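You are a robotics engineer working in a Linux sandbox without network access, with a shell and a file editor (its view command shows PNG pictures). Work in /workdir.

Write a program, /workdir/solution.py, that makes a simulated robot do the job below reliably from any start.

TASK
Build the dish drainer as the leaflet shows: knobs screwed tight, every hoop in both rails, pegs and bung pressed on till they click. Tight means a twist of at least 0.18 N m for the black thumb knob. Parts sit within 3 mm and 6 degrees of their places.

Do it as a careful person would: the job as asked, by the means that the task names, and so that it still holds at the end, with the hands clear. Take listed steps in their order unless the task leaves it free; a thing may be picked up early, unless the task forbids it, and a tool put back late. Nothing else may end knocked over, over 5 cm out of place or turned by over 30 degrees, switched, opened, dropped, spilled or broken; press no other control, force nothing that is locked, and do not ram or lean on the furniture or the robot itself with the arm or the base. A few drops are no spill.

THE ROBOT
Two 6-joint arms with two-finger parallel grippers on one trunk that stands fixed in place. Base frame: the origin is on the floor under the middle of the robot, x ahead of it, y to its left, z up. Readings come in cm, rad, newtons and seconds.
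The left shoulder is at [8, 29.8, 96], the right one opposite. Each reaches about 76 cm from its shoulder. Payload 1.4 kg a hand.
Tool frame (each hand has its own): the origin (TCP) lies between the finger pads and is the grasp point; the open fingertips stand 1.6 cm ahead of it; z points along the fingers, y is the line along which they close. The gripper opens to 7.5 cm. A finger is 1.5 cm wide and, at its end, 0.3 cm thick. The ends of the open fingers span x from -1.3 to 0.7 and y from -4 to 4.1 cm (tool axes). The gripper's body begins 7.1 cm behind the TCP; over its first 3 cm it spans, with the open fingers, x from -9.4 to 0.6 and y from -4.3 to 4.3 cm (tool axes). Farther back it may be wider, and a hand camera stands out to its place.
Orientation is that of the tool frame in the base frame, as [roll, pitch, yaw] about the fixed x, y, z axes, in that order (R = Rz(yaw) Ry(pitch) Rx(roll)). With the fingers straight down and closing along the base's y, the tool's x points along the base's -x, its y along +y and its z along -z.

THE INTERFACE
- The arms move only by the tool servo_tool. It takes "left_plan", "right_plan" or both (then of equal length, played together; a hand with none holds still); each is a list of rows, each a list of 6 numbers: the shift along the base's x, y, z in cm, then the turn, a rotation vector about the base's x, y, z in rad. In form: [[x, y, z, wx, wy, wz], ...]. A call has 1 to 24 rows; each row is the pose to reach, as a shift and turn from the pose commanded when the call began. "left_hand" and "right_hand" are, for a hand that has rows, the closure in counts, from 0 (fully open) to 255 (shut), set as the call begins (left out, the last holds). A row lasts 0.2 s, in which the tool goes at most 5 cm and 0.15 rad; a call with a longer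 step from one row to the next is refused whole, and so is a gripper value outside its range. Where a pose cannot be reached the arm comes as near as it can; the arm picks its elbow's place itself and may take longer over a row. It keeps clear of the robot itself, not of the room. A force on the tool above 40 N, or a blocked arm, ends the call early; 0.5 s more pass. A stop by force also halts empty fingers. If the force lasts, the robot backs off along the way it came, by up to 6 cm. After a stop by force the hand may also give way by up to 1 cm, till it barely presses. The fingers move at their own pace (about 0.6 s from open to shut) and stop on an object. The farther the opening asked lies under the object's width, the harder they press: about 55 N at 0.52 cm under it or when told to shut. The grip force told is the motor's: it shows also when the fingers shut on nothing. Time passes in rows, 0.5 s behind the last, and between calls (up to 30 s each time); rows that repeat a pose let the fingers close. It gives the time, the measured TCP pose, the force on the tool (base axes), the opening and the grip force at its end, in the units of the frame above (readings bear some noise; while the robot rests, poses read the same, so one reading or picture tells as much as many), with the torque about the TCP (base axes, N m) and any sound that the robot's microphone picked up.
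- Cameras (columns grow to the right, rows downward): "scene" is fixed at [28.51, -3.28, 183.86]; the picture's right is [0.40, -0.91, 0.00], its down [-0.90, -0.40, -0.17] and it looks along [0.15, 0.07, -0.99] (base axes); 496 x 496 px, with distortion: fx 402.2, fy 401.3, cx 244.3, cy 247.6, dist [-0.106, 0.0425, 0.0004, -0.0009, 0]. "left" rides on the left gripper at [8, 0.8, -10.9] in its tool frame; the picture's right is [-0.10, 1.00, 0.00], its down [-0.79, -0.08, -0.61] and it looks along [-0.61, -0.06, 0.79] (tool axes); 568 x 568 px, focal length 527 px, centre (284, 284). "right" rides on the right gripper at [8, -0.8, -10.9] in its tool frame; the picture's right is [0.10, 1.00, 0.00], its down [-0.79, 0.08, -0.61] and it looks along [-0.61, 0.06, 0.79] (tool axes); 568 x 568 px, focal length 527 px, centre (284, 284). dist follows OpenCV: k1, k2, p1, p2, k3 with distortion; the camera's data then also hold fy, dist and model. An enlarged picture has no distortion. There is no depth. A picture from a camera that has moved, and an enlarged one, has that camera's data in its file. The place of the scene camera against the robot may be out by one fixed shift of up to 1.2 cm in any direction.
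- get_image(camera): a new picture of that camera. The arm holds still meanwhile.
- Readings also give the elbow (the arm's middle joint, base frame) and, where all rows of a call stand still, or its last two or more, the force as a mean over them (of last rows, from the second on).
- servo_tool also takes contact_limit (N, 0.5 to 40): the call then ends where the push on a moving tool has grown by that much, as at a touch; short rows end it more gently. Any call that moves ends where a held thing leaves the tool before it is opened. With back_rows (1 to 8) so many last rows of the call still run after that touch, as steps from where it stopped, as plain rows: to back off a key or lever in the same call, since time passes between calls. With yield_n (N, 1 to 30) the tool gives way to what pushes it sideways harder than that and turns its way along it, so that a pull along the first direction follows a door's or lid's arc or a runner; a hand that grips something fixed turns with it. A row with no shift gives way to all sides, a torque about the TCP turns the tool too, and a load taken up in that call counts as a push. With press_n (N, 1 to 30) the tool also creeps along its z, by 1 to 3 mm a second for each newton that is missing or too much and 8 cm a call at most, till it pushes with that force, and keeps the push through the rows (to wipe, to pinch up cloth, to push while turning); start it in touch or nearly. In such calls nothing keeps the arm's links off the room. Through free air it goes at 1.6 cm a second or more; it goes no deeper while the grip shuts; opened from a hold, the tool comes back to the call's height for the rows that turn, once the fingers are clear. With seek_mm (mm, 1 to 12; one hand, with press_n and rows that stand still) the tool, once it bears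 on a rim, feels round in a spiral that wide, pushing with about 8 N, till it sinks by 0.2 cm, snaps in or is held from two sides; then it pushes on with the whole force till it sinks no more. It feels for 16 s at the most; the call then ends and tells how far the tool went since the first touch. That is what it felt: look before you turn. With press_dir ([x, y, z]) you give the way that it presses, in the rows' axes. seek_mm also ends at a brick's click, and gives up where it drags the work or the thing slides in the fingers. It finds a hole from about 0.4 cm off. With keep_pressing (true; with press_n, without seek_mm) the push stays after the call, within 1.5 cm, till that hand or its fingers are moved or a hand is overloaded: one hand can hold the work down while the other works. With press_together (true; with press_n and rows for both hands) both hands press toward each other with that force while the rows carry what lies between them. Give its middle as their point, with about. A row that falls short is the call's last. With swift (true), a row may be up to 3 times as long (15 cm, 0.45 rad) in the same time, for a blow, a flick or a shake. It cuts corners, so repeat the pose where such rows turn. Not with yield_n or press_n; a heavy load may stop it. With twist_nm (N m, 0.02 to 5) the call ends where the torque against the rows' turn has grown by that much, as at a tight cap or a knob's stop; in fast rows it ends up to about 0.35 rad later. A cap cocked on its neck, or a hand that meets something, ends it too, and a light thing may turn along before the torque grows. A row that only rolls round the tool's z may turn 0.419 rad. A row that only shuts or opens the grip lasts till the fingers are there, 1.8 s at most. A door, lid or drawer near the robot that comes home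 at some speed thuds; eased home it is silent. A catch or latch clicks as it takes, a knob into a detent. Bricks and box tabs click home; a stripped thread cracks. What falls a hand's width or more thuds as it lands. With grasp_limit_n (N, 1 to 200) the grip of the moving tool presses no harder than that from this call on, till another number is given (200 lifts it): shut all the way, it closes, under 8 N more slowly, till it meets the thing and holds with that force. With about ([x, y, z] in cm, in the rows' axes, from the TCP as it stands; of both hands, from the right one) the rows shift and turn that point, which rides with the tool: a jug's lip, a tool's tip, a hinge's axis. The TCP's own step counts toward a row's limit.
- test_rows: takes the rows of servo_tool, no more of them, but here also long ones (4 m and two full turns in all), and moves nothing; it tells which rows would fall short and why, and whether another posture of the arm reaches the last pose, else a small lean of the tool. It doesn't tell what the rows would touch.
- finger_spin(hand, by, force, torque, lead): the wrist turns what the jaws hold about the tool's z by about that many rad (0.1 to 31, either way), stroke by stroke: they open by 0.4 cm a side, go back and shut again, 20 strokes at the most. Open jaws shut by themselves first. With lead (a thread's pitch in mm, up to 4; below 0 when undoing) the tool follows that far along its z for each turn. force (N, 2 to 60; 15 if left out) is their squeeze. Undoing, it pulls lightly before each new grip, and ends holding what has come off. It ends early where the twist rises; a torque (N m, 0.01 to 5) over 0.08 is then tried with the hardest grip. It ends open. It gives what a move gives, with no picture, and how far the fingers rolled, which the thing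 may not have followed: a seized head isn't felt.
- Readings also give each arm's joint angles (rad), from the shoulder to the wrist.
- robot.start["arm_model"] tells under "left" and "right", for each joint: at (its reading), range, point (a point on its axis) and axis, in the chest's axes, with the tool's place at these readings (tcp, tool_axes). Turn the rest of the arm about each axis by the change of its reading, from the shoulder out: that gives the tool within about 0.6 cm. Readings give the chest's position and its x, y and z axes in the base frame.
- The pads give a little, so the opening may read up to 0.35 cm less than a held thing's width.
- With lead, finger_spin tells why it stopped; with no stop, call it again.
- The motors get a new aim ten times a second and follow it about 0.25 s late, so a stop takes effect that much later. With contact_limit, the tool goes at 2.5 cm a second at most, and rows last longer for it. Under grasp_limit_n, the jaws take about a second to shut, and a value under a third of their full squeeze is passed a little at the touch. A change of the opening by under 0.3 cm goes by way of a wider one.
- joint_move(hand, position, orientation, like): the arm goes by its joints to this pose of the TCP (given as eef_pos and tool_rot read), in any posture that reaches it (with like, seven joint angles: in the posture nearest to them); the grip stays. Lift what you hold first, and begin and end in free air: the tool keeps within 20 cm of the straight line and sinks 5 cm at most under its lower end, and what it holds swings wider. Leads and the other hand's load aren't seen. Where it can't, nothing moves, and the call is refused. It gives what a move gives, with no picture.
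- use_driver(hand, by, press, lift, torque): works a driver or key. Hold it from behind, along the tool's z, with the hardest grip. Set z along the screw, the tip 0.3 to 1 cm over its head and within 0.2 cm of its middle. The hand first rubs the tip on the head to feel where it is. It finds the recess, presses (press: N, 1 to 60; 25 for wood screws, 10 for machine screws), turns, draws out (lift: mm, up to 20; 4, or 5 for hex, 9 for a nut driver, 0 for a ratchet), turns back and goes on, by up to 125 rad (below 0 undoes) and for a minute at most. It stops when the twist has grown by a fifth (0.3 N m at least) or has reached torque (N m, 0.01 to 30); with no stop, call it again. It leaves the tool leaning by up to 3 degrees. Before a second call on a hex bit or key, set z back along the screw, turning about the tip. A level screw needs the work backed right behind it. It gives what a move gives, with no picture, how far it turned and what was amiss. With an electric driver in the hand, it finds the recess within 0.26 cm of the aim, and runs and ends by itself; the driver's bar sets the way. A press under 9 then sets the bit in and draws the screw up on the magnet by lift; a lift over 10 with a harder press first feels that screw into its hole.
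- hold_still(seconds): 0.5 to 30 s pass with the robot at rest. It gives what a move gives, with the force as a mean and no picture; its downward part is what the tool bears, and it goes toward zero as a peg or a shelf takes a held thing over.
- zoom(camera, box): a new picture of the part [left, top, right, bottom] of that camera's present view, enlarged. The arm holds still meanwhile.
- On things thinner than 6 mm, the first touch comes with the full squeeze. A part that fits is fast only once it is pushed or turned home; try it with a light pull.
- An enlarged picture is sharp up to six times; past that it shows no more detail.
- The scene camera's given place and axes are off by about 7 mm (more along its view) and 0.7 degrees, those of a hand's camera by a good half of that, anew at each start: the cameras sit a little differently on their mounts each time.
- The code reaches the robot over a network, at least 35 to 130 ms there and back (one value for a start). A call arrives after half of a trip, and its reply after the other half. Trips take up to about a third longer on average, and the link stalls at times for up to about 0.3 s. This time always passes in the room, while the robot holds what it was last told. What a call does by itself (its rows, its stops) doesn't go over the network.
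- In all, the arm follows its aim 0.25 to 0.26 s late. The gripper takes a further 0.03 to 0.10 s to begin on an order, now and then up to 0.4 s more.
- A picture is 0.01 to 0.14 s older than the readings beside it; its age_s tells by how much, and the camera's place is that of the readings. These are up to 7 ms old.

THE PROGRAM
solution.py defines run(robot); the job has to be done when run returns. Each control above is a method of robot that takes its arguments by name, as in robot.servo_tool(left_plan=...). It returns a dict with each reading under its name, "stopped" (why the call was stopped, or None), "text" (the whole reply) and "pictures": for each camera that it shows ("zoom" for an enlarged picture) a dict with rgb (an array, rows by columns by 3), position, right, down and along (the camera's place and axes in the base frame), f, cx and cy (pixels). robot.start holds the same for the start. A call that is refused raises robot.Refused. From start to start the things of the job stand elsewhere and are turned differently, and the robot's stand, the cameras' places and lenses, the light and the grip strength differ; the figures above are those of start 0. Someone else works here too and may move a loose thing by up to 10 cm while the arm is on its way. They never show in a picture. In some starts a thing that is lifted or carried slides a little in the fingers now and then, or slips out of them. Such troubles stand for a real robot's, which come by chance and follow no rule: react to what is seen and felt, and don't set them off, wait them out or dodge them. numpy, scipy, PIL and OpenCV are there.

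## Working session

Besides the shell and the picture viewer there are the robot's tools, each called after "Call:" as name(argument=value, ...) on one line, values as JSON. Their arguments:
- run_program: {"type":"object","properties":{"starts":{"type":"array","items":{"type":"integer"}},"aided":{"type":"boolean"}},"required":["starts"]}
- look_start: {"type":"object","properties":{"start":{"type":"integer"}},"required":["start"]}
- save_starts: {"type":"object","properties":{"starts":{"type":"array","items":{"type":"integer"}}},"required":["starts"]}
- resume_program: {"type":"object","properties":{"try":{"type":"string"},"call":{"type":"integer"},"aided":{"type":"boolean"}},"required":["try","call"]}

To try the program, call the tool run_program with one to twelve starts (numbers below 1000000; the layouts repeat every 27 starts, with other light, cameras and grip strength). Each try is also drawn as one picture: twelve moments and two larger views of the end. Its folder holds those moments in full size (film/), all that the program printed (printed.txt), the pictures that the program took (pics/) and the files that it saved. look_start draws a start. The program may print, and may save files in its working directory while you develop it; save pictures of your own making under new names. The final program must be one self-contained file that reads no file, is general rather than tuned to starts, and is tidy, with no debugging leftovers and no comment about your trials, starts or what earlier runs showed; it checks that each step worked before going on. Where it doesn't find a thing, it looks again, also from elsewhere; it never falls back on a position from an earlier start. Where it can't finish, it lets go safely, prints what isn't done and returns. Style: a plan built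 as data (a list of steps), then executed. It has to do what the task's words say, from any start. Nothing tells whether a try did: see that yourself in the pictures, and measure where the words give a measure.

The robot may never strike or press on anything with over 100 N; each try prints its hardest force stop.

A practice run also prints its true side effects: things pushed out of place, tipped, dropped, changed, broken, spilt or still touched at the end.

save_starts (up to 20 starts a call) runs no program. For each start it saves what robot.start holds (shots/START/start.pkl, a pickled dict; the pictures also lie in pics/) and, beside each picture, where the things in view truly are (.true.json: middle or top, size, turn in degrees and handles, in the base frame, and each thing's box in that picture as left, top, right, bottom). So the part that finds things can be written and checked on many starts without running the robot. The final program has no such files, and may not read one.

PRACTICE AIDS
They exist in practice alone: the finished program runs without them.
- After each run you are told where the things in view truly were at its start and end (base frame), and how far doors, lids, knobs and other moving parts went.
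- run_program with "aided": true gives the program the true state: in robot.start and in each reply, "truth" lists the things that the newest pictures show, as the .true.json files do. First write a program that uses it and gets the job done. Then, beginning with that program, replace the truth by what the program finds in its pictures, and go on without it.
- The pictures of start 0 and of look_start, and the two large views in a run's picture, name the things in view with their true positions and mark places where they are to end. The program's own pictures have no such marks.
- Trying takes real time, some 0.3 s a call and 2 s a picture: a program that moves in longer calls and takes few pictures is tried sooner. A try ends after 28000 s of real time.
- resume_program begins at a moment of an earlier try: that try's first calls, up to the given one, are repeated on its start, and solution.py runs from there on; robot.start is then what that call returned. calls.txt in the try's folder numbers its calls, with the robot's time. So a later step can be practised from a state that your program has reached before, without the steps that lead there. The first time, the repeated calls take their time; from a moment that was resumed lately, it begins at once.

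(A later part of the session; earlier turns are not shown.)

```bash
cd /workdir && cat src/f_handling.py
```

```text
# ---------------------------------------------------------------- handling

HOVER = 4.5
FOOTPRINT = Shape([block((-HALF_WIDTH, HALF_WIDTH), (-HALF_LENGTH, HALF_LENGTH), (-1, RIM))])
PROBE = Shape([lathe([(0.5, 0), (0.5, 1.5)])])
# The hand comes to the thing as approach says; the closing fingers square it up to the grip.
Move = namedtuple("Move", "cost arm approach grip opening start end")


def hovering(shape, T, tool):
    """The tool backed off from a grip on a shape until the fingertips are above all of it."""
    depth = apply(T, shape.corners)[:, 2].max() - apply(tool, FINGERTIP * Z)[2]
    return backed(tool, max(HOVER, depth + 1.2))


class Handler(Bench):
    """Looks at loose things closely, picks them up and puts them down."""

    def nearest_arm(self, point):
        return min(self.arms, key=lambda arm: norm(point[:2] - arm.chain.foot[:2]))

    def loose(self, part=None):
        return [thing for thing in self.things if thing.shape not in (BASE, STAND)
                and not thing.mounted and part in (None, thing.shape)]

    def close_view(self, points, distance, bodies, unlike=None):
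        """A slanting view from a hand that shows the most of the points, unlike another view."""
        middle = points.mean(0)
        arm = self.nearest_arm(middle)
        self.call_on(arm)
        if arm.opening < OPEN - 0.3 and not arm.held:
            arm.set_opening(OPEN)

        def merit(tool):
            view = arm.foresight(tool)
            shown = (view.shows(points, 25) & self.in_sight(view, points, bodies)).mean()
            slant = min(angle(view.eye - middle, Z), 50 * DEG)
            apart = min(angle(view.eye - middle, unlike.eye - middle), 60 * DEG) if unlike else 0
            return 3 * shown + slant + 2 * apart - 0.15 * norm(arm.angles(tool) - arm.angles(arm.aim))

        for farther in (0, 5, 10, 20):
            options = self.viewpoints(arm, [middle], distance + farther, 20)
            if options:
                self.travel(arm, max(options, key=merit))
                return arm.look()
        raise Trouble("there is no place to look from")

    def audit(self, view, *but):
        """Checks the other loose things that a close view happens to show; tells whether none is gone."""
        gone = []
        for thing in self.loose():
            part, bodies = thing.shape, self.bodies(thing)
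            if (thing in but or part is HOOP or norm(thing.middle - view.eye) > 40
                    or self.in_sight(view, apply(thing.pose, np.r_[part.inner, part.swatch]), bodies).mean() < 0.75):
                continue
            found = self.match(part, thing.pose, view, bodies, 0.5, 0.1)
            if not thing.sure and found.upright and found.likeness > 0.9 * part.usual_likeness and part is not RAIL:
                thing.pose, thing.sure = found.pose, True
            elif thing.sure and found.likeness < 0.12:
                thing.sure = False
                gone.append(thing)
        return not gone

    def look_out(self, arm, thing):
        """A view taken before the hand goes down, in which the neighbours must be where they were."""
        view = arm.look()
        if not self.audit(view, thing):
            raise Trouble(f"something near the {thing.shape.name} has been moved")
        return view

    def readings(self, thing, view):
        """Matches for a thing round its last place: lying flat, and leaning on something."""
        part, bodies = thing.shape, self.bodies(thing)
        flat = self.spot(part, view, grid(thing.middle, 2.4, 2.4, 0.3), bodies)
        best = max(flat, default=Match(0.0, thing.pose, view))
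        leaning = [self.match(part, thing.pose, view, bodies, 0.3, 0.15)]
        if max(best, *leaning).likeness < 0.75 or not best.upright:
            upright = max((found for found in flat if found.upright), default=best)
            guesses = [thing.pose, best.pose] + [upright.pose] * (upright is not best)
            for guess, axis in itertools.product(guesses, circle(1, 0, count=6)):
                tilt = turn(axis * min(0.55 / part.leverage[0], 0.45), apply(guess, part.middle))
                leaning.append(self.match(part, tilt @ guess, view, bodies, 0.3, 0.2))
        leaning = [self.match(part, found.pose, view, bodies, 0.1, 0.1) for found in sorted(leaning)[-6:]]
        matches = flat + [found._replace(leaning=True) for found in leaning]
        best = max(matches)
        if best.likeness < (0.8 if part.colour else 0.5):
            elsewhere = [found for found in self.spot(part, view, grid(thing.middle, 12, 12, 0.5), bodies, 6, 0.1)
                         if found.likeness > best.likeness + 0.05 and found.evidence > 0.7 * best.evidence
                         and self.vacant(part, found.pose, thing)]
            if elsewhere:
                return [max(elsewhere)]
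        return matches

    def cross_check(self, thing, firsts, seconds):
        """Of the readings in two views, the way of lying that fits both best."""
        part, bodies = thing.shape, self.bodies(thing)

        def seen_like(found, anchor):
            """A reading tried in the view of another, in its own place and in that of the other."""
            shift = apply(anchor.pose, part.middle) - apply(found.pose, part.middle)
            guesses = [pose(shift) @ found.pose] + [found.pose] * int(norm(shift) > 0.5)
            again = max(self.match(part, T, anchor.view, bodies, 0.35, 0.02 + 0.05 * found.leaning) for T in guesses)
            return again._replace(leaning=found.leaning)

        pairs = []
        for found in sorted(firsts)[-10:] + sorted(seconds)[-10:]:
            first = seen_like(seen_like(found, max(seconds)), max(firsts))
            pairs.append((first, seen_like(first, max(seconds))))
        return self.ranged(part, *max(pairs, key=lambda pair: pair[0].evidence + pair[1].evidence))

    def ranged(self, part, first, second):
        """The second match at the middle one of three ranges: by its size, by the first match and by the ground."""
        points = np.array([apply(found.pose, part.middle) for found in (first, second)])
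        rays = unit(points - [first.view.eye, second.view.eye])
        crossing = np.linalg.lstsq(rays.T, points[0] - points[1], rcond=None)[0][1]
        farther = np.median([0, crossing, self.floor_gap(part, second.pose) / -rays[1, 2]])
        return second._replace(pose=pose(farther * rays[1]) @ second.pose)

    def examine(self, thing):
        """Finds out just how a thing lies, from two sides unless it plainly stands upright.

        Tells whether it was there; if not, it is forgotten.
        """
        part, view, earlier = thing.shape, None, None
        for _ in range(4):
            before = thing.middle
            view = self.close_view(apply(thing.pose, part.inner), 20 + 1.2 * part.radius, self.bodies(thing), view)
            matches = self.readings(thing, view)
            self.audit(view, thing)
            found = max(matches)
            if found.likeness < 0.7 * part.usual_likeness:
                continue
            moved = norm(apply(found.pose, part.middle) - before) > 2.4
            plain = found.likeness > 0.6 or thing.sure and norm(found.pose[:3, 3] - thing.pose[:3, 3]) < 0.6
            if earlier and not moved:
                found = self.cross_check(thing, earlier, matches)
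            thing.pose, thing.leaning = found.pose, found.leaning
            if not moved and (earlier or found.upright and plain):
                thing.sure = True
                return True
            earlier = matches
        self.things.remove(thing)
        self.refuted.append(thing)
        return False

    def check_place(self, carrier, view=None):
        """Finds the base or the stand by hand; the fixed camera helps out, and a far shift has to be seen twice."""
        for _ in range(4):
            before = carrier.pose
            view = self.close_view(apply(before, carrier.shape.skin[::9]), 38, [], view)
            if not self.refind(carrier, view):
                self.call_on(None)
                self.refind(carrier, self.scene_view(apply(before, circle(32, 0))))
            elif norm(change(before, carrier.pose)[:3]) < 2.2:
                return view
        raise Trouble(f"the {'base' if carrier is self.base else 'hoop stand'} is not to be found")

    def empty_slots(self, but=None):
        hoops = [hoop for hoop in self.all_of(HOOP) if hoop is not but]
        return [T for T in self.stand.pose @ STAND_SLOTS if all(norm((T - hoop.pose)[:2, 3]) > 2 for hoop in hoops)]

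    def examine_stand(self):
        """Measures the hoop stand, and looks in its slots for any hoop that is missed."""
        view = None
        for _ in range(3):
            view = self.check_place(self.stand, view)
            matches = [self.match(HOOP, slot, view, self.bodies(), 0.1, 0.2) for slot in self.empty_slots()]
            likely = sorted(matches, reverse=True)[:len(STAND_SLOTS) - len(self.all_of(HOOP))]
            self.things += [Thing(HOOP, found.pose) for found in likely if found.likeness > 0.42]
            if len(self.all_of(HOOP)) == len(STAND_SLOTS):
                self.stand.sure = True
                return
        raise Trouble("a hoop is not in the stand")

    def forget_doubles(self):
        """Of two things that have turned out to be the same, keeps one to be looked at again."""
        for one, other in itertools.combinations(self.loose(), 2):
            if one.shape is other.shape and norm(one.middle - other.middle) < 2.0 and other in self.things:
                self.things.remove(other)
                one.sure = False

    def take_inventory(self):
        """Finds whatever is missing, and looks closely at whatever is in doubt."""
        with self.keeping_high():
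            for _ in range(30):
                self.forget_doubles()
                if doubtful := [thing for thing in self.loose() if not thing.sure]:
                    self.examine(min(doubtful, key=lambda thing: thing.middle[1]))
                elif self.missing():
                    self.survey()
                elif not self.stand.sure or len(self.all_of(HOOP)) < len(STAND_SLOTS):
                    self.examine_stand()
                else:
                    return
        raise Trouble("the parts cannot be made out")

    def locate(self, thing):
        """Measures a thing that is about to be gripped; tells whether it was there."""
        found = self.examine(thing)
        self.take_inventory()
        return found and thing in self.things

    def track(self, thing, view, slack):
        """Follows a thing as the hand comes nearer; one that is on its guides goes with the base."""
        if thing.mounted:
            self.track_base(view, apply(inv(self.base.pose), thing.pose[:3, 3]))
            return
        lean, bodies = slack / 2 if thing.leaning else 0.015, self.bodies(thing)
        found = self.match(thing.shape, thing.pose, view, bodies, slack, lean)
        if found.likeness < 0.6:
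            rough = self.match(thing.shape, thing.pose, view, bodies, 3 * slack, lean)
            other = self.match(thing.shape, rough.pose, view, bodies, slack, lean)
            if other.likeness > found.likeness + 0.1:
                found = other
        if found.likeness > 0.25 or found.support > 0.45:
            thing.pose = found.pose
        elif self.in_sight(view, apply(thing.pose, thing.shape.inner), bodies).mean() > 0.3:
            raise Trouble(f"the {thing.shape.name} has moved")

    def reach(self, arm, thing, grip, poses, opening, rise=HOVER, ignore=(), spare=0.25):
        """Of some poses of a thing, the one where a grip is easiest, and its cost."""
        hand, options = whole_hand(round(opening, 1)), []
        for T in poses:
            tool = T @ grip.tool
            if tool[2, 2] > -0.25 or (hand.corners @ tool[2, :3]).min() + tool[2, 3] < self.table + 0.1:
                continue
            if arm.room(tool) > 0.06:
                room = min(map(arm.room, (tool, raised(tool, rise), hovering(thing.shape, T, tool))))
                if room > 0.06:
                    misses = sum(norm(change(miss, tool) / [3, 3, 3, 1, 1, 1]) < 0.45 for miss in thing.misses)
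                    options.append((0.3 / room + 0.2 * abs(arm.angles(tool)[5]) + 3 * misses, T, tool))
        best = (np.inf, None)
        for cost, T, tool in sorted(options, key=lambda option: option[0]):
            if cost < best[0] - 0.3 and self.floor_gap(hand, tool) > 0.1 and self.gap(hand, tool, ignore, 0.3) > 0.25:
                gap = min(*(self.gap(hand, backed(tool, h), ignore) for h in (0, 1.5, 3, HOVER)),
                          *(self.gap(hand_shape(grip.width), raised(tool, h), [thing]) for h in (0, 2)))
                if gap > spare and min(self.wrist_gap(arm, raised(tool, h)) for h in (0, rise)) > 1.0:
                    sights = apply(T, [grip.point, grip.point * [1, 1, 0.2]])
                    screens = self.bodies(thing, self.base, margin=0.15 if thing in ignore else 0.9)
                    cost += 1 / gap + 2 * hidden((tool @ arm.mount)[:3, 3], sights, screens).sum()
                    cost += 3 * (self.floor_gap(hand, tool, 0.6) < 0.1)
                    best = min(best, (cost, T), key=lambda option: option[0])
        return best

    def holds(self, thing, grips, arms, skew=np.zeros(3)):
        """Moves without an end: the ways in which a thing can be gripped where it lies, best first."""
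        part, found = thing.shape, []
        gap = self.floor_gap(part, thing.pose)
        starts = part.alike(raised(thing.pose, -max(gap, -0.4) if gap < 0.3 else 0))
        for grip, arm in itertools.product(grips, arms):
            approach = grip._replace(tool=turn(skew, grip.point) @ grip.tool)
            for play, extra in ((2.0, 0), (1.0, 1), (0.6, 5)):
                opening = min(grip.width + play + 2 * abs(skew[0]), OPEN)
                cost, start = self.reach(arm, thing, approach, starts, opening)
                if start is not None:
                    cost, start = cost + grip.cost + extra + 25 * norm(skew), pose(thing.pose[:3, 3], start[:3, :3])
                    found.append(Move(cost, arm, approach, grip, opening, start, None))
                    break
        return sorted(found, key=lambda move: move.cost)

    def any_holds(self, thing):
        """All holds on a thing; where there are few, also some with the hand a little askew."""
        part = thing.shape
        found = self.holds(thing, part.grips, self.arms)
        rolls = (11, -11, 20, -20) if part is RAIL else (0, 0, 0, 4, -4, 0, 8, -8)
        for skew in np.outer(rolls, X) + self.lots.uniform(-1, 1, (len(rolls), 3)) * (1, 3, 1 if part is RAIL else 7):
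            if len(found) < 8:
                found += self.holds(thing, part.grips, self.arms, skew * DEG)
        return sorted(found, key=lambda move: move.cost)

    def plan_move(self, thing, holds, ends, rise=HOVER, spare=0.25):
        """The best move that takes a thing, by one of some holds, to one of some poses; or None."""
< truncated lines 273-289 >
...thing, self.look_out(arm, thing), 0.25)
        tool = thing.pose @ approach
        high = hovering(thing.shape, thing.pose, tool)
        arm.play([high] * 2 + between(high, backed(tool, 0.3), 0.5), rest=3)
        if arm.read("contact_force")[2] > 16:
            raise Trouble(f"the fingers met something on their way to the {thing.shape.name}")
        self.track(thing, arm.look(), 0.1)
        arm.line(thing.pose @ approach, 0.2, rest=1)
        if arm.read("contact_force")[2] > 10:
            arm.line(backed(arm.tool, 0.25), rest=4)
        arm.set_opening(0)
        hold = inv(arm.tool) @ thing.pose
        point = apply(hold, grip.point)
        hold = pose(-Y * point[1]) @ turn(swing((hold @ grip.tool)[:3, 1], Y), point) @ hold
        arm.held, arm.hold, arm.grip = thing, hold, grip
        if not arm.gripping:
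            raise Trouble(f"the fingers missed the {thing.shape.name}")
        thing.misses.clear()

    def pick(self, thing, move):
        """Grips and lifts a thing. A leaning rail is levelled first, for it may be cocked on a stud."""
        self.grasp(thing, move)
        arm, tool, lean = move.arm, move.arm.tool, swing(thing.pose[:3, 2], Z)
        level = raised(turn(lean, thing.middle) @ tool, thing.shape.radius * norm(lean))
        if thing.shape is RAIL and 2 * DEG < norm(lean) < 10 * DEG and self.gap(RAIL, thing.pose, [thing]) < 0.3:
            if arm.room(raised(level, HOVER)) > 0.03:
                tool = level
                arm.line(tool, 0.3, rest=2)
        arm.line(raised(tool, HOVER), 0.4 if thing.shape is HOOP else 0.8)

    def check_hold(self, arm, view):
        """Measures where the held thing is in the fingers; tells whether it was seen."""
        thing, tool = arm.held, arm.tool
        if not arm.gripping:
            raise Trouble(f"the {thing.shape.name} has slipped out")
        frame = tool @ pose(apply(arm.hold, arm.grip.point))
        sway = 8 if thing.shape is HOOP else 1
        spread = np.array([0.04, 0.02, 0.04, 0.1 * sway, 0.4, 0.1])
        found = None
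        for wide in (1, [8, 1, 8, 4, 12, 2], [20, 2, 20, 5, 30, 4]):
            other = fit(thing.shape, tool @ arm.hold, [view], spread * wide, self.bodies(thing), frame)
            if not found or other.support > found.support + 0.06 + 5 / (found.count + 1):
                found = other
        if found.support < 0.25 and found.count > 30:
            return False
        thing.pose, arm.hold = found.pose, inv(tool) @ found.pose
        return True

    def let_go(self, arm):
        thing, arm.held = arm.held, None
        if not thing.mounted:
            thing.pose = arm.tool @ arm.hold
        arm.set_opening(arm.grip.release)
        arm.line(hovering(thing.shape, thing.pose, arm.aim), 0.6, rest=2)

    def put_down(self, arm, end):
        """Sets the held thing down by sight or, if it is not seen, by touch."""
        self.travel(arm, raised(end @ inv(arm.hold), 3.0))
        if self.check_hold(arm, arm.look()):
            tool = end @ inv(arm.hold)
            near = raised(tool, 0.6)
            arm.play(between(arm.aim, near, 0.6) + between(near, raised(tool, -0.15), 0.2), rest=1)
        else:
            arm.press(3, rest=15)
        self.let_go(arm)

    def free_places(self, thing, rotation, near, within, keep_out=()):
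        """Free places, the roomy and the near ones first: for each, the poses that fit there."""
        part, standing = thing.shape, thing.shape.standing(rotation)
        low, high = self.mat.points[:, :2].min(0) - [0, 15], self.mat.points[:, :2].max(0) + [0, 16]
        footprint = apply(standing, part.inner[::len(part.inner) // 20 + 1] / 0.75 - part.middle / 3)
        footprint = (footprint[:, None] + circle(1.0, 0, count=4)).reshape(-1, 3)
        turns = [turn(Z * (self.mat_yaw + yaw * DEG)) for yaw in range(0, 360, 90 if part is RAIL else 15)]
        footprints = np.vstack([apply(T, footprint) for T in turns])
        places, taken = self.on_ground(grid(near, within, within, 1.5)), []
        places = places[((places[:, :2] > low) & (places[:, :2] < high)).all(1)]
        places = places[np.argsort(norm(places[:, :2] - near[:2], axis=1))]
        for spare, place in itertools.product((2.8, 2.0) if part is RAIL else (2.0, 1.0), places):
            if any(norm(place - other) < 2 * min(spare, 2) for other in taken):
                continue
            if self.gap(PROBE, pose(place), [thing]) < spare:
                continue
            under = self.on_ground(footprints + place)
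            fine = (under[:, 2] == place[2]) & ((under[:, :2] > low) & (under[:, :2] < high)).all(1)
            for solid in keep_out:
                fine &= solid.distance(footprints + place) > 0
            poses = [pose(place) @ T @ standing for T in itertools.compress(turns, fine.reshape(len(turns), -1).all(1))]
            poses = [T for T in poses if self.gap(part, T, [thing], spare) == spare]
            if poses:
                taken.append(place)
                yield [each for T in poses for each in part.alike(T, 4 if rotation[2, 2] < 0.999 else 1)]

    def carry(self, thing, holds, places, next_grips=None):
        """Takes a thing to the first of some places that will do; tells whether there was one."""
        for ends in itertools.islice(places, 24 if holds else 0):
            move = self.plan_move(thing, holds, ends, spare=1.0)
            if move and next_grips and not self.can_grip(thing, move.end, next_grips):
                ends = [T for T in ends if self.can_grip(thing, T, next_grips)]
                move = self.plan_move(thing, holds, ends, spare=1.0)
            if move:
                self.pick(thing, move)
                self.put_down(move.arm, move.end)
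                return True
        return False

    def can_grip(self, thing, T, grips):
        """Whether a thing that is let go in a pose can be taken again by one of some grips."""
        poses = thing.shape.alike(thing.shape.settled(T), 4)
        return any(self.reach(arm, thing, grip, poses, grip.release, ignore=[thing])[0] < np.inf
                   for grip in grips for arm in self.arms)

    def set_aside(self, thing, keep_out=()):
        """Moves a thing to a handy place: upright, or lying so that the next grip can right it or turn it round."""
        part, middle = thing.shape, thing.middle
        tilt, holds = angle(thing.pose[:3, 2], Z), self.any_holds(thing)
        arms = sorted({hold.arm for hold in holds}, key=lambda arm: norm((middle - arm.chain.foot)[:2]))
        righting = [grip for grip in part.grips if 40 < abs(grip.pitch) < (70 if part.leans else 55)]
        turning = [grip for grip in part.grips if grip.pitch == -90]
        for rest in part.rests:
            new_tilt = angle(rest[:3, 2], Z)
            if new_tilt > tilt + 0.6:
                break
            steep, slanting = ([grip for grip in part.grips[::2] if low <= (rest @ grip.tool)[2, 2] < high]
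                               for low, high in ((-2, -0.9), (-0.9, -0.6)))
            next_grips = [righting, turning] if 1 < new_tilt < 2 else [steep, slanting]
            for grips, arm, rotation in itertools.product(next_grips, arms, part.releases(rest)):
                places = (ends for ends in self.free_places(thing, rotation, arm.chain.foot + 36 * X, 36, keep_out)
                          if new_tilt < tilt - 0.3 or norm(apply(ends[0], part.middle) - middle) > 2)
                if self.carry(thing, holds, places, grips):
                    return True
        return False

    def shift(self, thing, keep_out=()):
        """Sets a thing aside or, if it is hemmed in, one of its neighbours."""
        if self.set_aside(thing, keep_out):
            return
        around = lathe([(15, 0), (15, 200)], *thing.middle[:2])
        for other in sorted(self.in_lane(around, self.loose()), key=lambda other: norm(other.middle - thing.middle)):
            if other is not thing and other.shape is not HOOP and other in self.things:
                if not self.locate(other) or self.set_aside(other, [*keep_out, around]):
                    return
        raise Trouble(f"the {thing.shape.name} cannot be gripped where it lies")

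    def lane(self, shape, T, way):
        """The room that a shape sweeps on its way, with some to spare."""
        points = apply(T, shape.corners)
        points = points[ConvexHull(points).vertices, None] + np.r_[circle(2.2, -1, count=8), circle(2.2, 20, count=8)]
        return Solid(np.r_[points, points + way].reshape(-1, 3))

    def in_lane(self, lane, things):
        return [thing for thing in things if lane.distance(apply(thing.pose, thing.shape.points)).min() < 0]

    def stretch(self, base):
        """How far the nearer arm has to reach for the farthest stud."""
        shoulders = [arm.chain.foot + arm.errors[FOOT] for arm in self.arms]
        return max(norm((apply(base, (*stud, 0)) - shoulders)[:, :2], axis=1).min() for stud in STUDS)

    def working_place(self):
        """Where the base should stand so that a hand can turn straight above each stud."""
        base = self.base.pose
        front = self.mat.points[:, 0].min()

        def cost(goal):
            way = goal - base[:3, 3]
            lane = self.lane(FOOTPRINT, base, way)
            studs = apply(base, [(*stud, 0) for stud in STUDS]) + way
            far = self.stretch(pose(way) @ base)
            overhang = front + 0.5 - (apply(base, [(*post, 0) for post in STUDS + PINS]) + way)[:, 0].min()
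            cramped = 17.5 - abs(studs[:, 1] - self.stand.middle[1]).min()
            return (0.3 * max(far - 43.5, 0) ** 2 + 2 * max(overhang, 0) ** 2 + 0.2 * max(overhang + 3, 0)
                    + 0.25 * max(cramped, 0) + 0.15 * norm(way) + min(norm(way), 0.7)
                    + len(self.in_lane(lane, self.loose())) + 99 * len(self.in_lane(lane, [self.stand])))

        return min(grid(base[:3, 3] - 10 * X, 12, 18, 1.0), key=cost)

    def rim_grip(self, way):
        """The arm and the grip for sliding the base, where the pull runs through its middle."""
        base = self.base.pose
        half = np.array([HALF_WIDTH, HALF_LENGTH]) - 0.2
        point = (way @ base[:3, :3])[:2]
        across = np.argmax(abs(point) / half)
        point *= half[across] / abs(point[across])
        options = []
        for aside, yaw, roll, arm in itertools.product((0, -2, 2, -4, 4), (0, 180), (0, -7, 7), self.arms):
            at = point.copy()
            at[1 - across] = np.clip(at[1 - across] + aside, 3 - half[1 - across], half[1 - across] - 3)
            grips = pinches((*at, RIM - 0.4), 0.4, 0.25, abs(aside) + abs(roll), yaw + 90 - 90 * across, roll)
            for grip in (grip for grip in grips if abs(grip.pitch) <= 15):
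                cost, _ = self.reach(arm, self.base, grip, [base], 2.4)
                if cost < np.inf and arm.room(pose(way) @ base @ grip.tool) > 0.1:
                    lane = self.lane(whole_hand(2.4), base @ grip.tool, way)
                    options.append((cost + grip.cost + 3 * len(self.in_lane(lane, self.loose())), arm, grip, lane))
        if not options:
            raise Trouble("the rim of the base is out of reach")
        return min(options, key=lambda option: option[0])[1:]

    def pull_base(self, arm, grip, way):
        """Slides the base by its rim; where it sticks, the hand pulls harder and eases it off the mat."""
        self.call_on(arm)
        arm.set_opening(2.4)
        self.travel(arm, raised(self.base.pose @ grip.tool, HOVER))
        self.track_base(arm.look(), grip.point, 3.0)
        tool = self.base.pose @ grip.tool
        arm.line(raised(tool, 1.0), 0.7, rest=2)
        arm.line(tool, 0.3, rest=2)
        bearing = arm.read("contact_force")[2]
        arm.set_opening(0)
        if not 0.15 < arm.opening < 0.8:
            raise Trouble("the fingers missed the rim")
        end, force = pose(way) @ tool, 3 * unit(way)
        for _ in range(5):
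            left = (end[:3, 3] - arm.tool[:3, 3]) @ unit(way)
            if left > 0.6:
                path = between(pose(-left * unit(way)) @ end, end, 0.6)
                arm.play([arm.pushing(T, force) for T in path], rest=2)
                force += unit(way) + Z * np.clip(2 + 0.7 * (arm.read("contact_force")[2] - bearing), 0, 5)
        arm.line(arm.tool, 0.6)
        self.shift_load(self.base, pose((arm.tool - tool)[:3, 3]) @ self.base.pose)
        self.level(self.base)
        arm.set_opening(2.0)
        arm.line(raised(arm.aim, HOVER))

    def track_base(self, view, point, doubt=1.0):
        """Measures the base against the hand, most exactly round a point of the base."""
        base = self.base.pose
        shape, bodies = self.assembly([thing for thing in self.load(self.base) if thing.shape in (BASE, RAIL)])
        if len(shape.visible_edges(base, view, bodies)[0]) < 80:
            shape, bodies = self.assembly(self.landmarks(self.base))
        about = apply(base, point)
        guess = turn(swing(base[:3, 2], Z), about) @ base
        spread = np.array([0.12 * doubt, 0.12 * doubt, 0.08 + 0.04 * doubt, 0.4, 0.4, 0.3 * doubt])
        frame = pose(about, guess[:3, :3])
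        found = fit(shape, guess, [view], spread, bodies, frame)
        if found.support < 0.7:
            others = [fit(shape, guess @ pose(Y * along), [view], (0.6, 0.25, *spread[2:5], 2), bodies, frame)
                      for along in (-1.5, -1, -0.5, 0, 0.5, 1, 1.5)]
            other = fit(shape, max(others, key=lambda each: each.support).pose, [view], spread, bodies, frame)
            if other.support > found.support + 0.04 and other.support * other.count > found.support * found.count + 3:
                found = other
        if found.support > 0.27:
            self.shift_load(self.base, found.pose)
        elif found.count > 50:
            raise Trouble("the base has moved")

    def clear_way(self, way):
        """Sets aside what the base or the hand would run into; returns the arm and its grip."""
        lanes = [self.lane(FOOTPRINT, self.base.pose, way)]
        for _ in range(20):
            blocking = self.in_lane(lanes[0], self.loose())
            if not blocking:
                arm, grip, lane = self.rim_grip(way)
                lanes[1:] = [lane]
                blocking = self.in_lane(lane, self.loose())
                if not blocking:
                    return arm, grip
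            thing = max(blocking, key=lambda thing: thing.shape.radius)
            if self.locate(thing) and any(self.in_lane(lane, [thing]) for lane in lanes):
                self.shift(thing, lanes)
        raise Trouble("the way of the base cannot be cleared")

    def bring_base_near(self):
        for near_enough in (1.2, 2.1, 2.1):
            way = self.working_place() - self.base.pose[:3, 3]
            if norm(way) < near_enough:
                return
            self.pull_base(*self.clear_way(way), way)
            self.check_place(self.base)
```

```bash
cd /workdir && cat src/g_building.py
```

```text
# ---------------------------------------------------------------- building

# A seat is a part's place on the base. At entry above it the part meets its guides with
# its feet (points of the part); it is then laid down, screwed or clicked on.
Seat = namedtuple("Seat", "part pose entry fasten feet", defaults=([(0, 0, 0)],))
RAIL_TOP = FLOOR + 2.0
SEATS = (
    [Seat(RAIL, pose((x, 5.5, FLOOR), rot(Z * 90 * DEG)), STUD_TOP - FLOOR, "lay", [11.5 * X, -11.5 * X])
     for x in (5, -5)]
    + [Seat(KNOB, pose((*stud, RAIL_TOP)), STUD_TOP - RAIL_TOP, "screw") for stud in STUDS]
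    + [Seat(BUNG, pose((*DRAIN, DRAIN_TOP - 0.86)), 0.86, "click")]
    + [Seat(HOOP, pose((0, 5.5 + y, FLOOR)), 2.0, "lay", [5 * X, -5 * X]) for y in HOOP_HOLES]
    + [Seat(CUP, pose((*RING, FLOOR)), RING_TOP - FLOOR, "lay")]
    + [Seat(DIVIDER, pose((*RING, FLOOR + 0.2)), 7.8, "lay")]
    + [Seat(PEG, pose((*pin, FLOOR)), PIN_TOP - FLOOR, "click") for pin in PINS]
)
TURNING_GRIP = min(KNOB.grips, key=lambda grip: grip.cost)
KNOB_CLEARANCE = 0.4  # the hand turns a knob as if it stood this much higher, clear of the rail
STROKE_STEP = 0.14
MOST_TURNS = 16
TIGHT = 0.42  # N m as read, which includes the friction of the wrist
# A picture tells least along the line of sight. Each try at a seat gives how far off in
# that direction the hand first looks from (None: no extra look), and how far off it aims.
TRIES = ((0, 0), (None, 0), (-7, 0.15), (8, -0.15), (0, 0.3), (None, -0.3))
GIVE = 1 / 30  # cm per N that the hand yields without the readings showing it
STEEPEST = {"lay": 23, "screw": 0, "click": 15}  # the most pitch, in degrees, of a grip that mounts a part
SEATED = {"lay": 0.4, "screw": 0.25, "click": 0.25}  # the most that a seated part may seem to stand proud
UPRIGHT = 2.3 * DEG  # a hoop that leans more in the play of its holes is set straight


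def seated(seat, offset):
    return offset[2] < SEATED[seat.fasten] and abs(offset[5]) < 4 * DEG


class Builder(Handler):
    """Puts the parts on the base."""

    def find_bench(self):
        left, right = self.arms
        self.choose_home(left, 120)
        self.choose_home(right, 60)
        with self.keeping_high():
            self.call_on(None)
        self.find_base()
        self.find_mat()
        self.find_leaflet(self.whole_scene)
        right.waiting_yaw = 0

    def calibrate_arms(self):
        with self.keeping_high():
            for arm in self.arms:
                self.call_on(arm)
                self.calibrate(arm)
        shift = np.mean([arm.errors[FOOT] for arm in self.arms], axis=0)
        self.furniture.update({name: Solid(solid.points + shift) for name, solid in TRUNK.items()})

    def plan_mount(self, thing, seat):
        place = self.base.pose @ seat.pose
        arms = [self.nearest_arm(place[:3, 3])] if seat.fasten == "screw" else self.arms
        grips = [grip for grip in seat.part.grips
                 if abs(grip.pitch) <= STEEPEST[seat.fasten] and abs(grip.point[0]) < 5 and grip.cost < 10]
        return self.plan_move(thing, self.holds(thing, grips, arms), seat.part.alike(place), seat.entry + 3)

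    def relay_places(self, thing, seat, lane):
        """Free places between the arms from which a thing could be mounted."""
        middle = min(apply(self.base.pose, np.outer(np.arange(-15, 16), Y)), key=lambda point: abs(point[1]))
        for ends in itertools.islice(self.free_places(thing, np.eye(3), middle, 18, [lane]), 24):
            now, thing.pose = thing.pose, ends[0]
            move = self.plan_mount(thing, seat)
            thing.pose = now
            if move:
                yield ends

    def fetch(self, seat):
        """Picks up a part in a grip that can mount it, after clearing its seat and putting it handy."""
        place = self.base.pose @ seat.pose
        arm, lane = self.nearest_arm(place[:3, 3]), self.lane(seat.part, place, Z)
        for _ in range(8):
            blocking = self.in_lane(lane, self.loose())
            thing = min(blocking or self.loose(seat.part),
                        key=lambda thing: (thing.shape is seat.part, norm((thing.middle - arm.chain.foot)[:2])))
            if not self.locate(thing):
                continue
            if thing.shape is seat.part and len(blocking) < 2:
                if move := self.plan_mount(thing, seat):
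                    self.pick(thing, move)
                    return
                if self.nearest_arm(thing.middle) is not arm and self.carry(
                        thing, self.holds(thing, seat.part.grips, self.arms), self.relay_places(thing, seat, lane)):
                    continue
            self.shift(thing, [lane])
        raise Trouble(f"the {seat.part.name} cannot be gripped as it has to be")

    def above(self, arm, seat, height):
        """The tool's pose that holds the part so high above its seat."""
        return self.base.pose @ raised(seat.pose, height) @ inv(arm.hold)

    def standoff(self, arm, seat):
        """Where the feet of the held part are, seen from their places."""
        return apply(inv(self.base.pose @ seat.pose) @ arm.tool @ arm.hold, seat.feet) - seat.feet

    def sight(self, arm, seat, doubt=1.0):
        """Measures the held part and the base in one picture; returns the part's height."""
        view = arm.look()
        if not self.check_hold(arm, view) and not arm.held.mounted:
            raise Trouble(f"the {seat.part.name} is not seen in the fingers")
        self.track_base(view, seat.pose[:3, 3], doubt)
        return self.standoff(arm, seat)[:, 2].max()

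    def take_bearings(self, arm, seat, aside):
        """Sights the seat from well above it, and from so far aside if there is room."""
        tool = self.above(arm, seat, seat.entry + 3)
        shifted = pose(aside * unit(tool[:3, 0] * [1, 1, 0])) @ tool
        self.travel(arm, shifted if arm.room(shifted) > 0.1 and self.arm_gap(arm, shifted) > 2 else tool)
        self.sight(arm, seat, 2.0)

    def sink(self, arm, seat, height):
        """Lowers the part straight down toward a height; returns the height that it gets to."""
        arm.line(raised(arm.aim, min((self.above(arm, seat, height) - arm.aim)[2, 3], 0)), 0.3, rest=1)
        return self.standoff(arm, seat)[:, 2].max()

    def approach(self, arm, seat, aside):
        """Lowers the part to just over its guides, aiming off by what the soft arm lags sideways."""
        high, low = (self.above(arm, seat, seat.entry + height) for height in (2.2, 1.1))
        arm.play(between(arm.aim, high, 0.6) + between(high, low, 0.3), rest=3)
        self.sight(arm, seat)
        for height in (0.7, 0.3):
            lag = 0.8 * change(arm.tool, arm.aim) * [1, 1, 0, 0, 0, 1]
            tool = self.above(arm, seat, seat.entry + height) @ pose(aside * X)
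            arm.line(changed(tool, np.clip(lag, -0.5, 0.5)), 0.2, rest=2)

    def enter(self, arm, seat, feel):
        """Tries to get the part onto its guides, if need be by feeling round; tells whether it went."""
        if seat.fasten == "click":
            return self.snap(arm, 22, seek_mm=4) or self.sight(arm, seat) < seat.entry - 0.5
        if self.sink(arm, seat, seat.entry - 0.8) > seat.entry - 0.35:
            if not feel:
                return False
            arm.press(8, seek_mm=4)
            return self.enter(arm, seat, feel=False)
        deeper = max(seat.entry - 1.6, 0)
        return (seat.fasten == "screw"
                or self.sink(arm, seat, deeper) + GIVE * arm.read("contact_force")[2] < deeper + 0.8)

    def insert(self, arm, seat):
        """Brings the held part over its seat and onto its guides."""
        if seat.fasten == "screw":
            seat = max(self.strokes(arm, seat), key=len)[0]
        for tries, (lookout, aside) in enumerate(TRIES):
            if lookout is not None:
                self.take_bearings(arm, seat, lookout)
            if norm(rotvec(arm.hold @ arm.grip.tool)) > 15 * DEG:
                raise Trouble(f"the {seat.part.name} has turned in the fingers")
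            self.approach(arm, seat, aside)
            if self.enter(arm, seat, feel=tries > 0 and seat.part in (RAIL, KNOB)):
                arm.held.mounted = True
                return
        raise Trouble(f"the {seat.part.name} does not go in")

    def lay(self, arm, seat):
        """Lowers the part all the way; one that sticks is pressed down."""
        arm.line(self.above(arm, seat, -0.1), 0.3, rest=2)
        for proud, force, options in ((0.2, 3, {}), (0.45, 8, {}), (0.6, 10, {"seek_mm": 3})):
            if self.sight(arm, seat) < proud:
                return
            arm.press(force, **options)
        if self.sight(arm, seat) > seat.entry - 0.6:
            arm.held.mounted = False
            raise Trouble(f"the {seat.part.name} does not go down")

    def snap(self, arm, force, **options):
        """Presses; tells whether a click was heard."""
        self.link.heard = ""
        arm.press(force, **options)
        return "snap" in self.link.heard or "click" in self.link.heard

    def click(self, arm, seat):
        if "snap" in self.link.heard or "click" in self.link.heard:
            return
        if not (self.snap(arm, 30, rest=15) or self.sight(arm, seat) < 0.15):
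            arm.held.mounted = False
            raise Trouble(f"the {seat.part.name} does not click")

    def strokes(self, arm, seat):
        """The clockwise rows of seats through which the hand can turn a knob."""
        rows, hand = [[]], whole_hand(5.4)
        for yaw in np.arange(0, 4 * np.pi, STROKE_STEP):
            turned = seat._replace(pose=seat.pose @ turn(-Z * yaw))
            tool = self.above(arm, turned, 0.2)
            if min(arm.room(tool), arm.room(raised(tool, 4))) > 0.06 and self.gap(hand, tool, [arm.held]) > 0.25:
                rows[-1].append(turned)
            else:
                rows.append([])
        rows = [row for row in rows if len(row) >= 5]
        if not rows:
            raise Trouble("there is no room to turn the knob")
        return rows

    def present_stroke(self, arm, seat):
        def merit(row):
            return len(row) - 100 * min(norm(change(arm.aim, self.above(arm, each, 0))[3:]) for each in row)

        return max(self.strokes(arm, seat), key=merit)

    def seating(self, thing, seat, view):
        """How a part sits on its guides, as a shift and turn from its seat; None if it is not seen there."""
        self.track_base(view, seat.pose[:3, 3])
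        thing.pose = self.base.pose @ seat.pose
        spread = (0.04, 0.04, 0.3, 2 if seat.part is HOOP else 0.7, 0.7, 8 if seat.part is DIVIDER else 0.5)
        fits = [fit(seat.part, raised(thing.pose, height), [view], spread, self.bodies(thing), thing.pose)
                for height in (0, min(seat.entry, 1.2) / 2)]
        found = fits[int(fits[1].support > fits[0].support + 0.03)]
        return change(np.eye(4), inv(thing.pose) @ found.pose) if found.support > 0.35 else None

    def regrip(self, arm, row):
        """Turns the open hand back along a row and takes the knob again; returns the knob's height."""
        arm.set_opening(5.4)
        arm.play(self.ahead(arm, row[::2][::-1], KNOB_CLEARANCE), rest=3, swift=True)
        offset = self.seating(arm.held, row[0], arm.look())
        if offset is None:
            raise Trouble("the knob is not on its stud")
        if norm(self.standoff(arm, row[0]) - Z * KNOB_CLEARANCE) > 0.25:
            arm.line(self.above(arm, row[0], KNOB_CLEARANCE), rest=2)
        arm.set_opening(0)
        if not arm.gripping:
            raise Trouble("the fingers missed the knob")
        return offset[2]

    def ahead(self, arm, row, height):
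        """The tool's poses along what is left of a row."""
        tools = [self.above(arm, seat, height) for seat in row]
        return tools[np.argmin([norm(change(arm.aim, tool)[3:]) for tool in tools]) + 1:]

    def tighten(self, arm, row):
        """Turns on by little until the knob is tight; tells whether the row sufficed."""
        for tool in self.ahead(arm, row, KNOB_CLEARANCE):
            if not arm.gripping:
                break
            arm.play([tool], rest=2)
            if arm.read("torque")[2] > TIGHT:
                return True
        return False

    def screw(self, arm, seat):
        """Turns a knob down stroke by stroke; each stroke draws the loose base back to where it stood."""
        anchor = self.base.pose @ seat.pose
        arm.play(self.ahead(arm, self.present_stroke(arm, seat), 0.2)[:24], twist_nm=0.25)
        arm.grip, arm.hold = TURNING_GRIP, inv(TURNING_GRIP.tool)
        turned = 0
        while turned < MOST_TURNS * 2 * np.pi:
            row = self.present_stroke(arm, seat)
            turned += len(row) * STROKE_STEP
            height = self.regrip(arm, row)
            drift = change(anchor, self.base.pose @ seat.pose)[:3] * [1, 1, 0]
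            tools = [pose(-np.clip(drift, -0.4, 0.4)) @ tool for tool in self.ahead(arm, row, KNOB_CLEARANCE)]
            if height > 0.2:
                arm.play(tools[1::2], swift=True)
            elif arm.play(tools[:24], twist_nm=0.15) and self.tighten(arm, row):
                return
        raise Trouble("the knob does not get tight")

    def inspect(self, thing, seat, view=None):
        """The seating of a part that was left on its guides; a doubtful one is seen from more sides."""
        offsets = []
        for k in range(3):
            if k or not view:
                points = apply(thing.pose, seat.part.inner)
                view = self.close_view(points, 20 + seat.part.radius, self.bodies(thing), view)
            offset = self.seating(thing, seat, view)
            self.level(self.base)
            if offset is not None:
                offsets.append(offset)
                if seated(seat, offset) or len(offsets) > 1:
                    break
        if not offsets:
            thing.mounted = thing.sure = False
            raise Trouble(f"the {seat.part.name} is not in its place")
        return offsets[-1]

    def occupant(self, seat):
        """The part that an earlier attempt left on a seat, if any."""
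        for thing in self.all_of(seat.part):
            T = inv(self.base.pose @ seat.pose) @ thing.pose
            if norm(T[:2, 3]) < 0.8 and T[2, 3] < seat.entry - 0.3 and T[2, 2] > 0.98:
                thing.mounted = True
            if norm(T[:2, 3]) < 1.4 and thing.mounted:
                return thing
        return None

    def take_again(self, thing, seat, offset):
        """Grips a part that is already on its guides."""
        thing.pose = self.base.pose @ seat.pose @ pose(Z * offset[2], rot(Z * offset[5]))
        move = self.plan_mount(thing, seat)
        if not move:
            raise Trouble(f"the {seat.part.name} cannot be gripped again")
        self.grasp(thing, move)

    def turned_seat(self, arm, seat):
        """The seat, turned as the held part stands on it or is most easily put on it."""
        thing, places = arm.held, seat.part.alike(self.base.pose @ seat.pose)
        if thing.mounted:
            place = min(places, key=lambda T: norm(change(thing.pose, T)))
        else:
            _, place = self.reach(arm, thing, arm.grip, places, arm.grip.release, seat.entry + 3, [thing])
        if place is None:
            raise Trouble(f"the place of the {seat.part.name} is out of reach")
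        return seat._replace(pose=inv(self.base.pose) @ place)

    def straighten(self, hoop, seat, offset, past):
        """Tips a leaning hoop a little past upright, so that it stays near that side of its holes."""
        self.take_again(hoop, seat, offset)
        arm, side = self.at_work, -np.sign(offset[3])
        for _ in range(5):
            offset = self.seating(hoop, seat, arm.look())
            if offset is None or side * offset[3] > past:
                break
            place = self.base.pose @ seat.pose
            tip = 0.8 * (side * (past + 0.5 * DEG) - offset[3])
            arm.line(turn(tip * place[:3, 0], place[:3, 3]) @ arm.aim, rest=4)
        self.let_go(arm)
        return self.inspect(hoop, seat, arm.look())

    def install(self, arm, seat):
        """Puts the held part in its place, lets it go and checks how it sits."""
        self.call_on(arm)
        thing, seat = arm.held, self.turned_seat(arm, seat)
        self.link.heard = ""
        if not thing.mounted:
            self.insert(arm, seat)
        getattr(self, seat.fasten)(arm, seat)
        self.let_go(arm)
        offset = self.inspect(thing, seat, arm.look())
        for past in (0.8, 1.2, 0.8, 1.5):
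            if seat.part is HOOP and abs(offset[3]) > UPRIGHT:
                offset = self.straighten(thing, seat, offset, past * DEG)
        if not seated(seat, offset):
            raise Trouble(f"the {seat.part.name} does not sit right")

    def holding(self):
        return next((arm for arm in self.arms if arm.held), None)

    def mount(self, seat):
        """Fills a seat, going on from wherever an earlier attempt left off."""
        if not self.holding():
            if thing := self.occupant(seat):
                offset = self.inspect(thing, seat)
                if seat.fasten != "lay" or not seated(seat, offset):
                    self.take_again(thing, seat, offset)
            else:
                self.fetch(seat)
        if arm := self.holding():
            self.install(arm, seat)
        self.occupant(seat).finished = True

    def lift_clear(self, arm):
        for _ in range(5):
            higher = (raised if arm.held else backed)(arm.tool, 2.5)
            if arm is self.at_work and self.arm_gap(arm, arm.tool) < 2.0 and arm.room(higher) > 0.02:
                arm.line(higher, 0.6)

    def stow(self, arm):
        """Puts what the hand holds on any free place."""
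        thing, grip = arm.held, arm.grip
        for rest in thing.shape.rests:
            places = self.free_places(thing, rest[:3, :3], arm.chain.foot + 34 * X, 36)
            if thing.shape is HOOP:
                places = ([slot] for slot in self.empty_slots(thing))
            for ends in itertools.islice(places, 20):
                _, end = self.reach(arm, thing, grip, [T for end in ends for T in thing.shape.alike(end)],
                                    grip.release, ignore=[thing])
                if end is not None:
                    return self.put_down(arm, end)
        self.put_down(arm, thing.origin)

    def free_hands(self, keep=None):
        """Gets the hands clear, and empty of all but one kind of part."""
        for arm in self.arms:
            if arm.held and (arm.held.mounted or not arm.gripping):
                if not arm.held.mounted:
                    T = arm.tool @ arm.hold
                    arm.held.pose, arm.held.sure = raised(T, -self.floor_gap(arm.held.shape, T)), False
                arm.held = None
            if not arm.held and arm.read("grasp_force") > 3:
                arm.set_opening(min(arm.opening + 1.0, OPEN))
            self.lift_clear(arm)
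            if arm.held:
                arm.grip = arm.grip._replace(tool=inv(arm.hold))
                if arm.held.shape is not keep:
                    self.stow(arm)

    def recover(self):
        """Finds out how things stand after a failed attempt. A hoop, hard to put away, stays in the hand."""
        self.free_hands(keep=HOOP)
        if self.stand:
            with self.keeping_high():
                self.check_place(self.base)
            self.take_inventory()
            if self.stretch(self.base.pose) > 48 and not all(knob.finished for knob in self.all_of(KNOB)):
                self.bring_base_near()

    def withdraw(self):
        self.free_hands()
        self.call_on(None)

    def attempt(self, step):
        """Carries out a step, trying again after a trouble; tells whether it is done."""
        for tries in range(8):
            try:
                if tries:
                    self.recover()
                step.action(self, *step.arguments)
                return True
            except Trouble as trouble:
                print(f"{step.name}: {trouble}")
        return False


# ---------------------------------------------------------------- the plan

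Step = namedtuple("Step", "name action arguments", defaults=((),))
WITHDRAW = Step("take the hands away", Builder.withdraw)
PLAN = [
    Step("find the base and the table", Builder.find_bench),
    Step("calibrate the arms", Builder.calibrate_arms),
    Step("find the parts", Builder.take_inventory),
    Step("bring the base within reach", Builder.bring_base_near),
    *(Step(f"mount {part.name} {number}", Builder.mount, (seat,))
      for part, seats in itertools.groupby(SEATS, key=lambda seat: seat.part)
      for number, seat in enumerate(seats, 1)),
    WITHDRAW,
]


def run(robot):
    builder = Builder(robot)
    for done, step in enumerate(PLAN):
        if not builder.attempt(step):
            builder.attempt(WITHDRAW)
            print("Not done:", ", ".join(step.name for step in PLAN[done:-1] or [step]))
            return
    print("The dish drainer is built.")
```

```bash
cd /workdir && cat dev/l.sh; grep -n "STEP" runs/042_start304/log.txt | head -12; ls runs/042_start304 | head -50; cat runs/042_start304/printed.txt | head
```

```text
#!/bin/bash
# l.sh run from to [width]: log without any fits
grep -v "fit#\|False .'stops so far[^']*'\]\|LET_GO\|PUT_DOWN\|SNAP\|CHECKPOINT" /workdir/runs/$1/log.txt | awk -v a=${2:-0} -v b=${3:-99999} '{n=substr($1,2)+0; if(n>=a&&n<=b)print}' | tr -s ' ' | sed 's/^\[\([0-9]*\) \(p[0-9]*\) [0-9]*s\]/\1 \2/; s/\[ /[/g; s/ \]/]/g; s/; the commanded pose is now the measured one//' | cut -c1-${4:-170}
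calls.txt
cp_1008.pkl
cp_1009.pkl
cp_138.pkl
cp_203.pkl
cp_233.pkl
cp_316.pkl
cp_401.pkl
cp_503.pkl
cp_593.pkl
cp_678.pkl
cp_701.pkl
cp_729.pkl
cp_754.pkl
cp_782.pkl
cp_810.pkl
cp_838.pkl
cp_867.pkl
cp_915.pkl
cp_942.pkl
cp_963.pkl
cp_985.pkl
film
film.png
log.pkl
log.txt
pics
printed.txt
solution.py
mount rail 2: the rail cannot be gripped where it lies
mount rail 2: the rail cannot be gripped where it lies
mount rail 2: the rail cannot be gripped where it lies
The dish drainer is built.
calls 1009 pics 263 sim 2042.5 real 2192 cpu 249
```

```bash
cd /workdir && sed -n 271,292p src/f_handling.py; sh dev/l.sh 042_start300 1018 1060 170 | cut -c1-170 | head -90
```

```text
    def plan_move(self, thing, holds, ends, rise=HOVER, spare=0.25):
        """The best move that takes a thing, by one of some holds, to one of some poses; or None."""
        best = None
        for hold in holds:
            if best and hold.cost > best.cost - 1:
                break
            cost, end = self.reach(hold.arm, thing, hold.grip, ends, hold.grip.release, rise, [thing], spare)
            if end is not None and (not best or hold.cost + cost < best.cost):
                best = hold._replace(cost=hold.cost + cost, end=end)
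        return best

    def grasp(self, thing, move):
        arm, grip, approach = move.arm, move.grip, move.approach.tool
        thing.pose = thing.origin = move.start
        thing.misses.append(move.start @ approach)
        self.call_on(arm)
        arm.set_opening(move.opening)
        self.travel(arm, hovering(thing.shape, thing.pose, thing.pose @ approach))
        self.track(thing, self.look_out(arm, thing), 0.25)
        tool = thing.pose @ approach
        high = hovering(thing.shape, thing.pose, tool)
        arm.play([high] * 2 + between(high, backed(tool, 0.3), 0.5), rest=3)
1021 p254 GRASP cup@[38.89 -19.66 75.19] T0 move(right c=2.9 g=0.50 z0=[0.25 0.07 -0.97] to [46.68 -1.85 75.96] x1=[-0.83 -0.5 -0.26])
1030 p256 REPLY servo_tool True ['stopped in row 9 (right hand): the held thing left the tool']
1030 p256 RECOVER
1031 p256 CHECK_PLACE BASE@[41.25 12.66 75.34] T0
1037 p257 EXAMINE cup@[43.12 -13.7 75.36] T0
1049 p261 -> False
1049 p261 SURVEY
```

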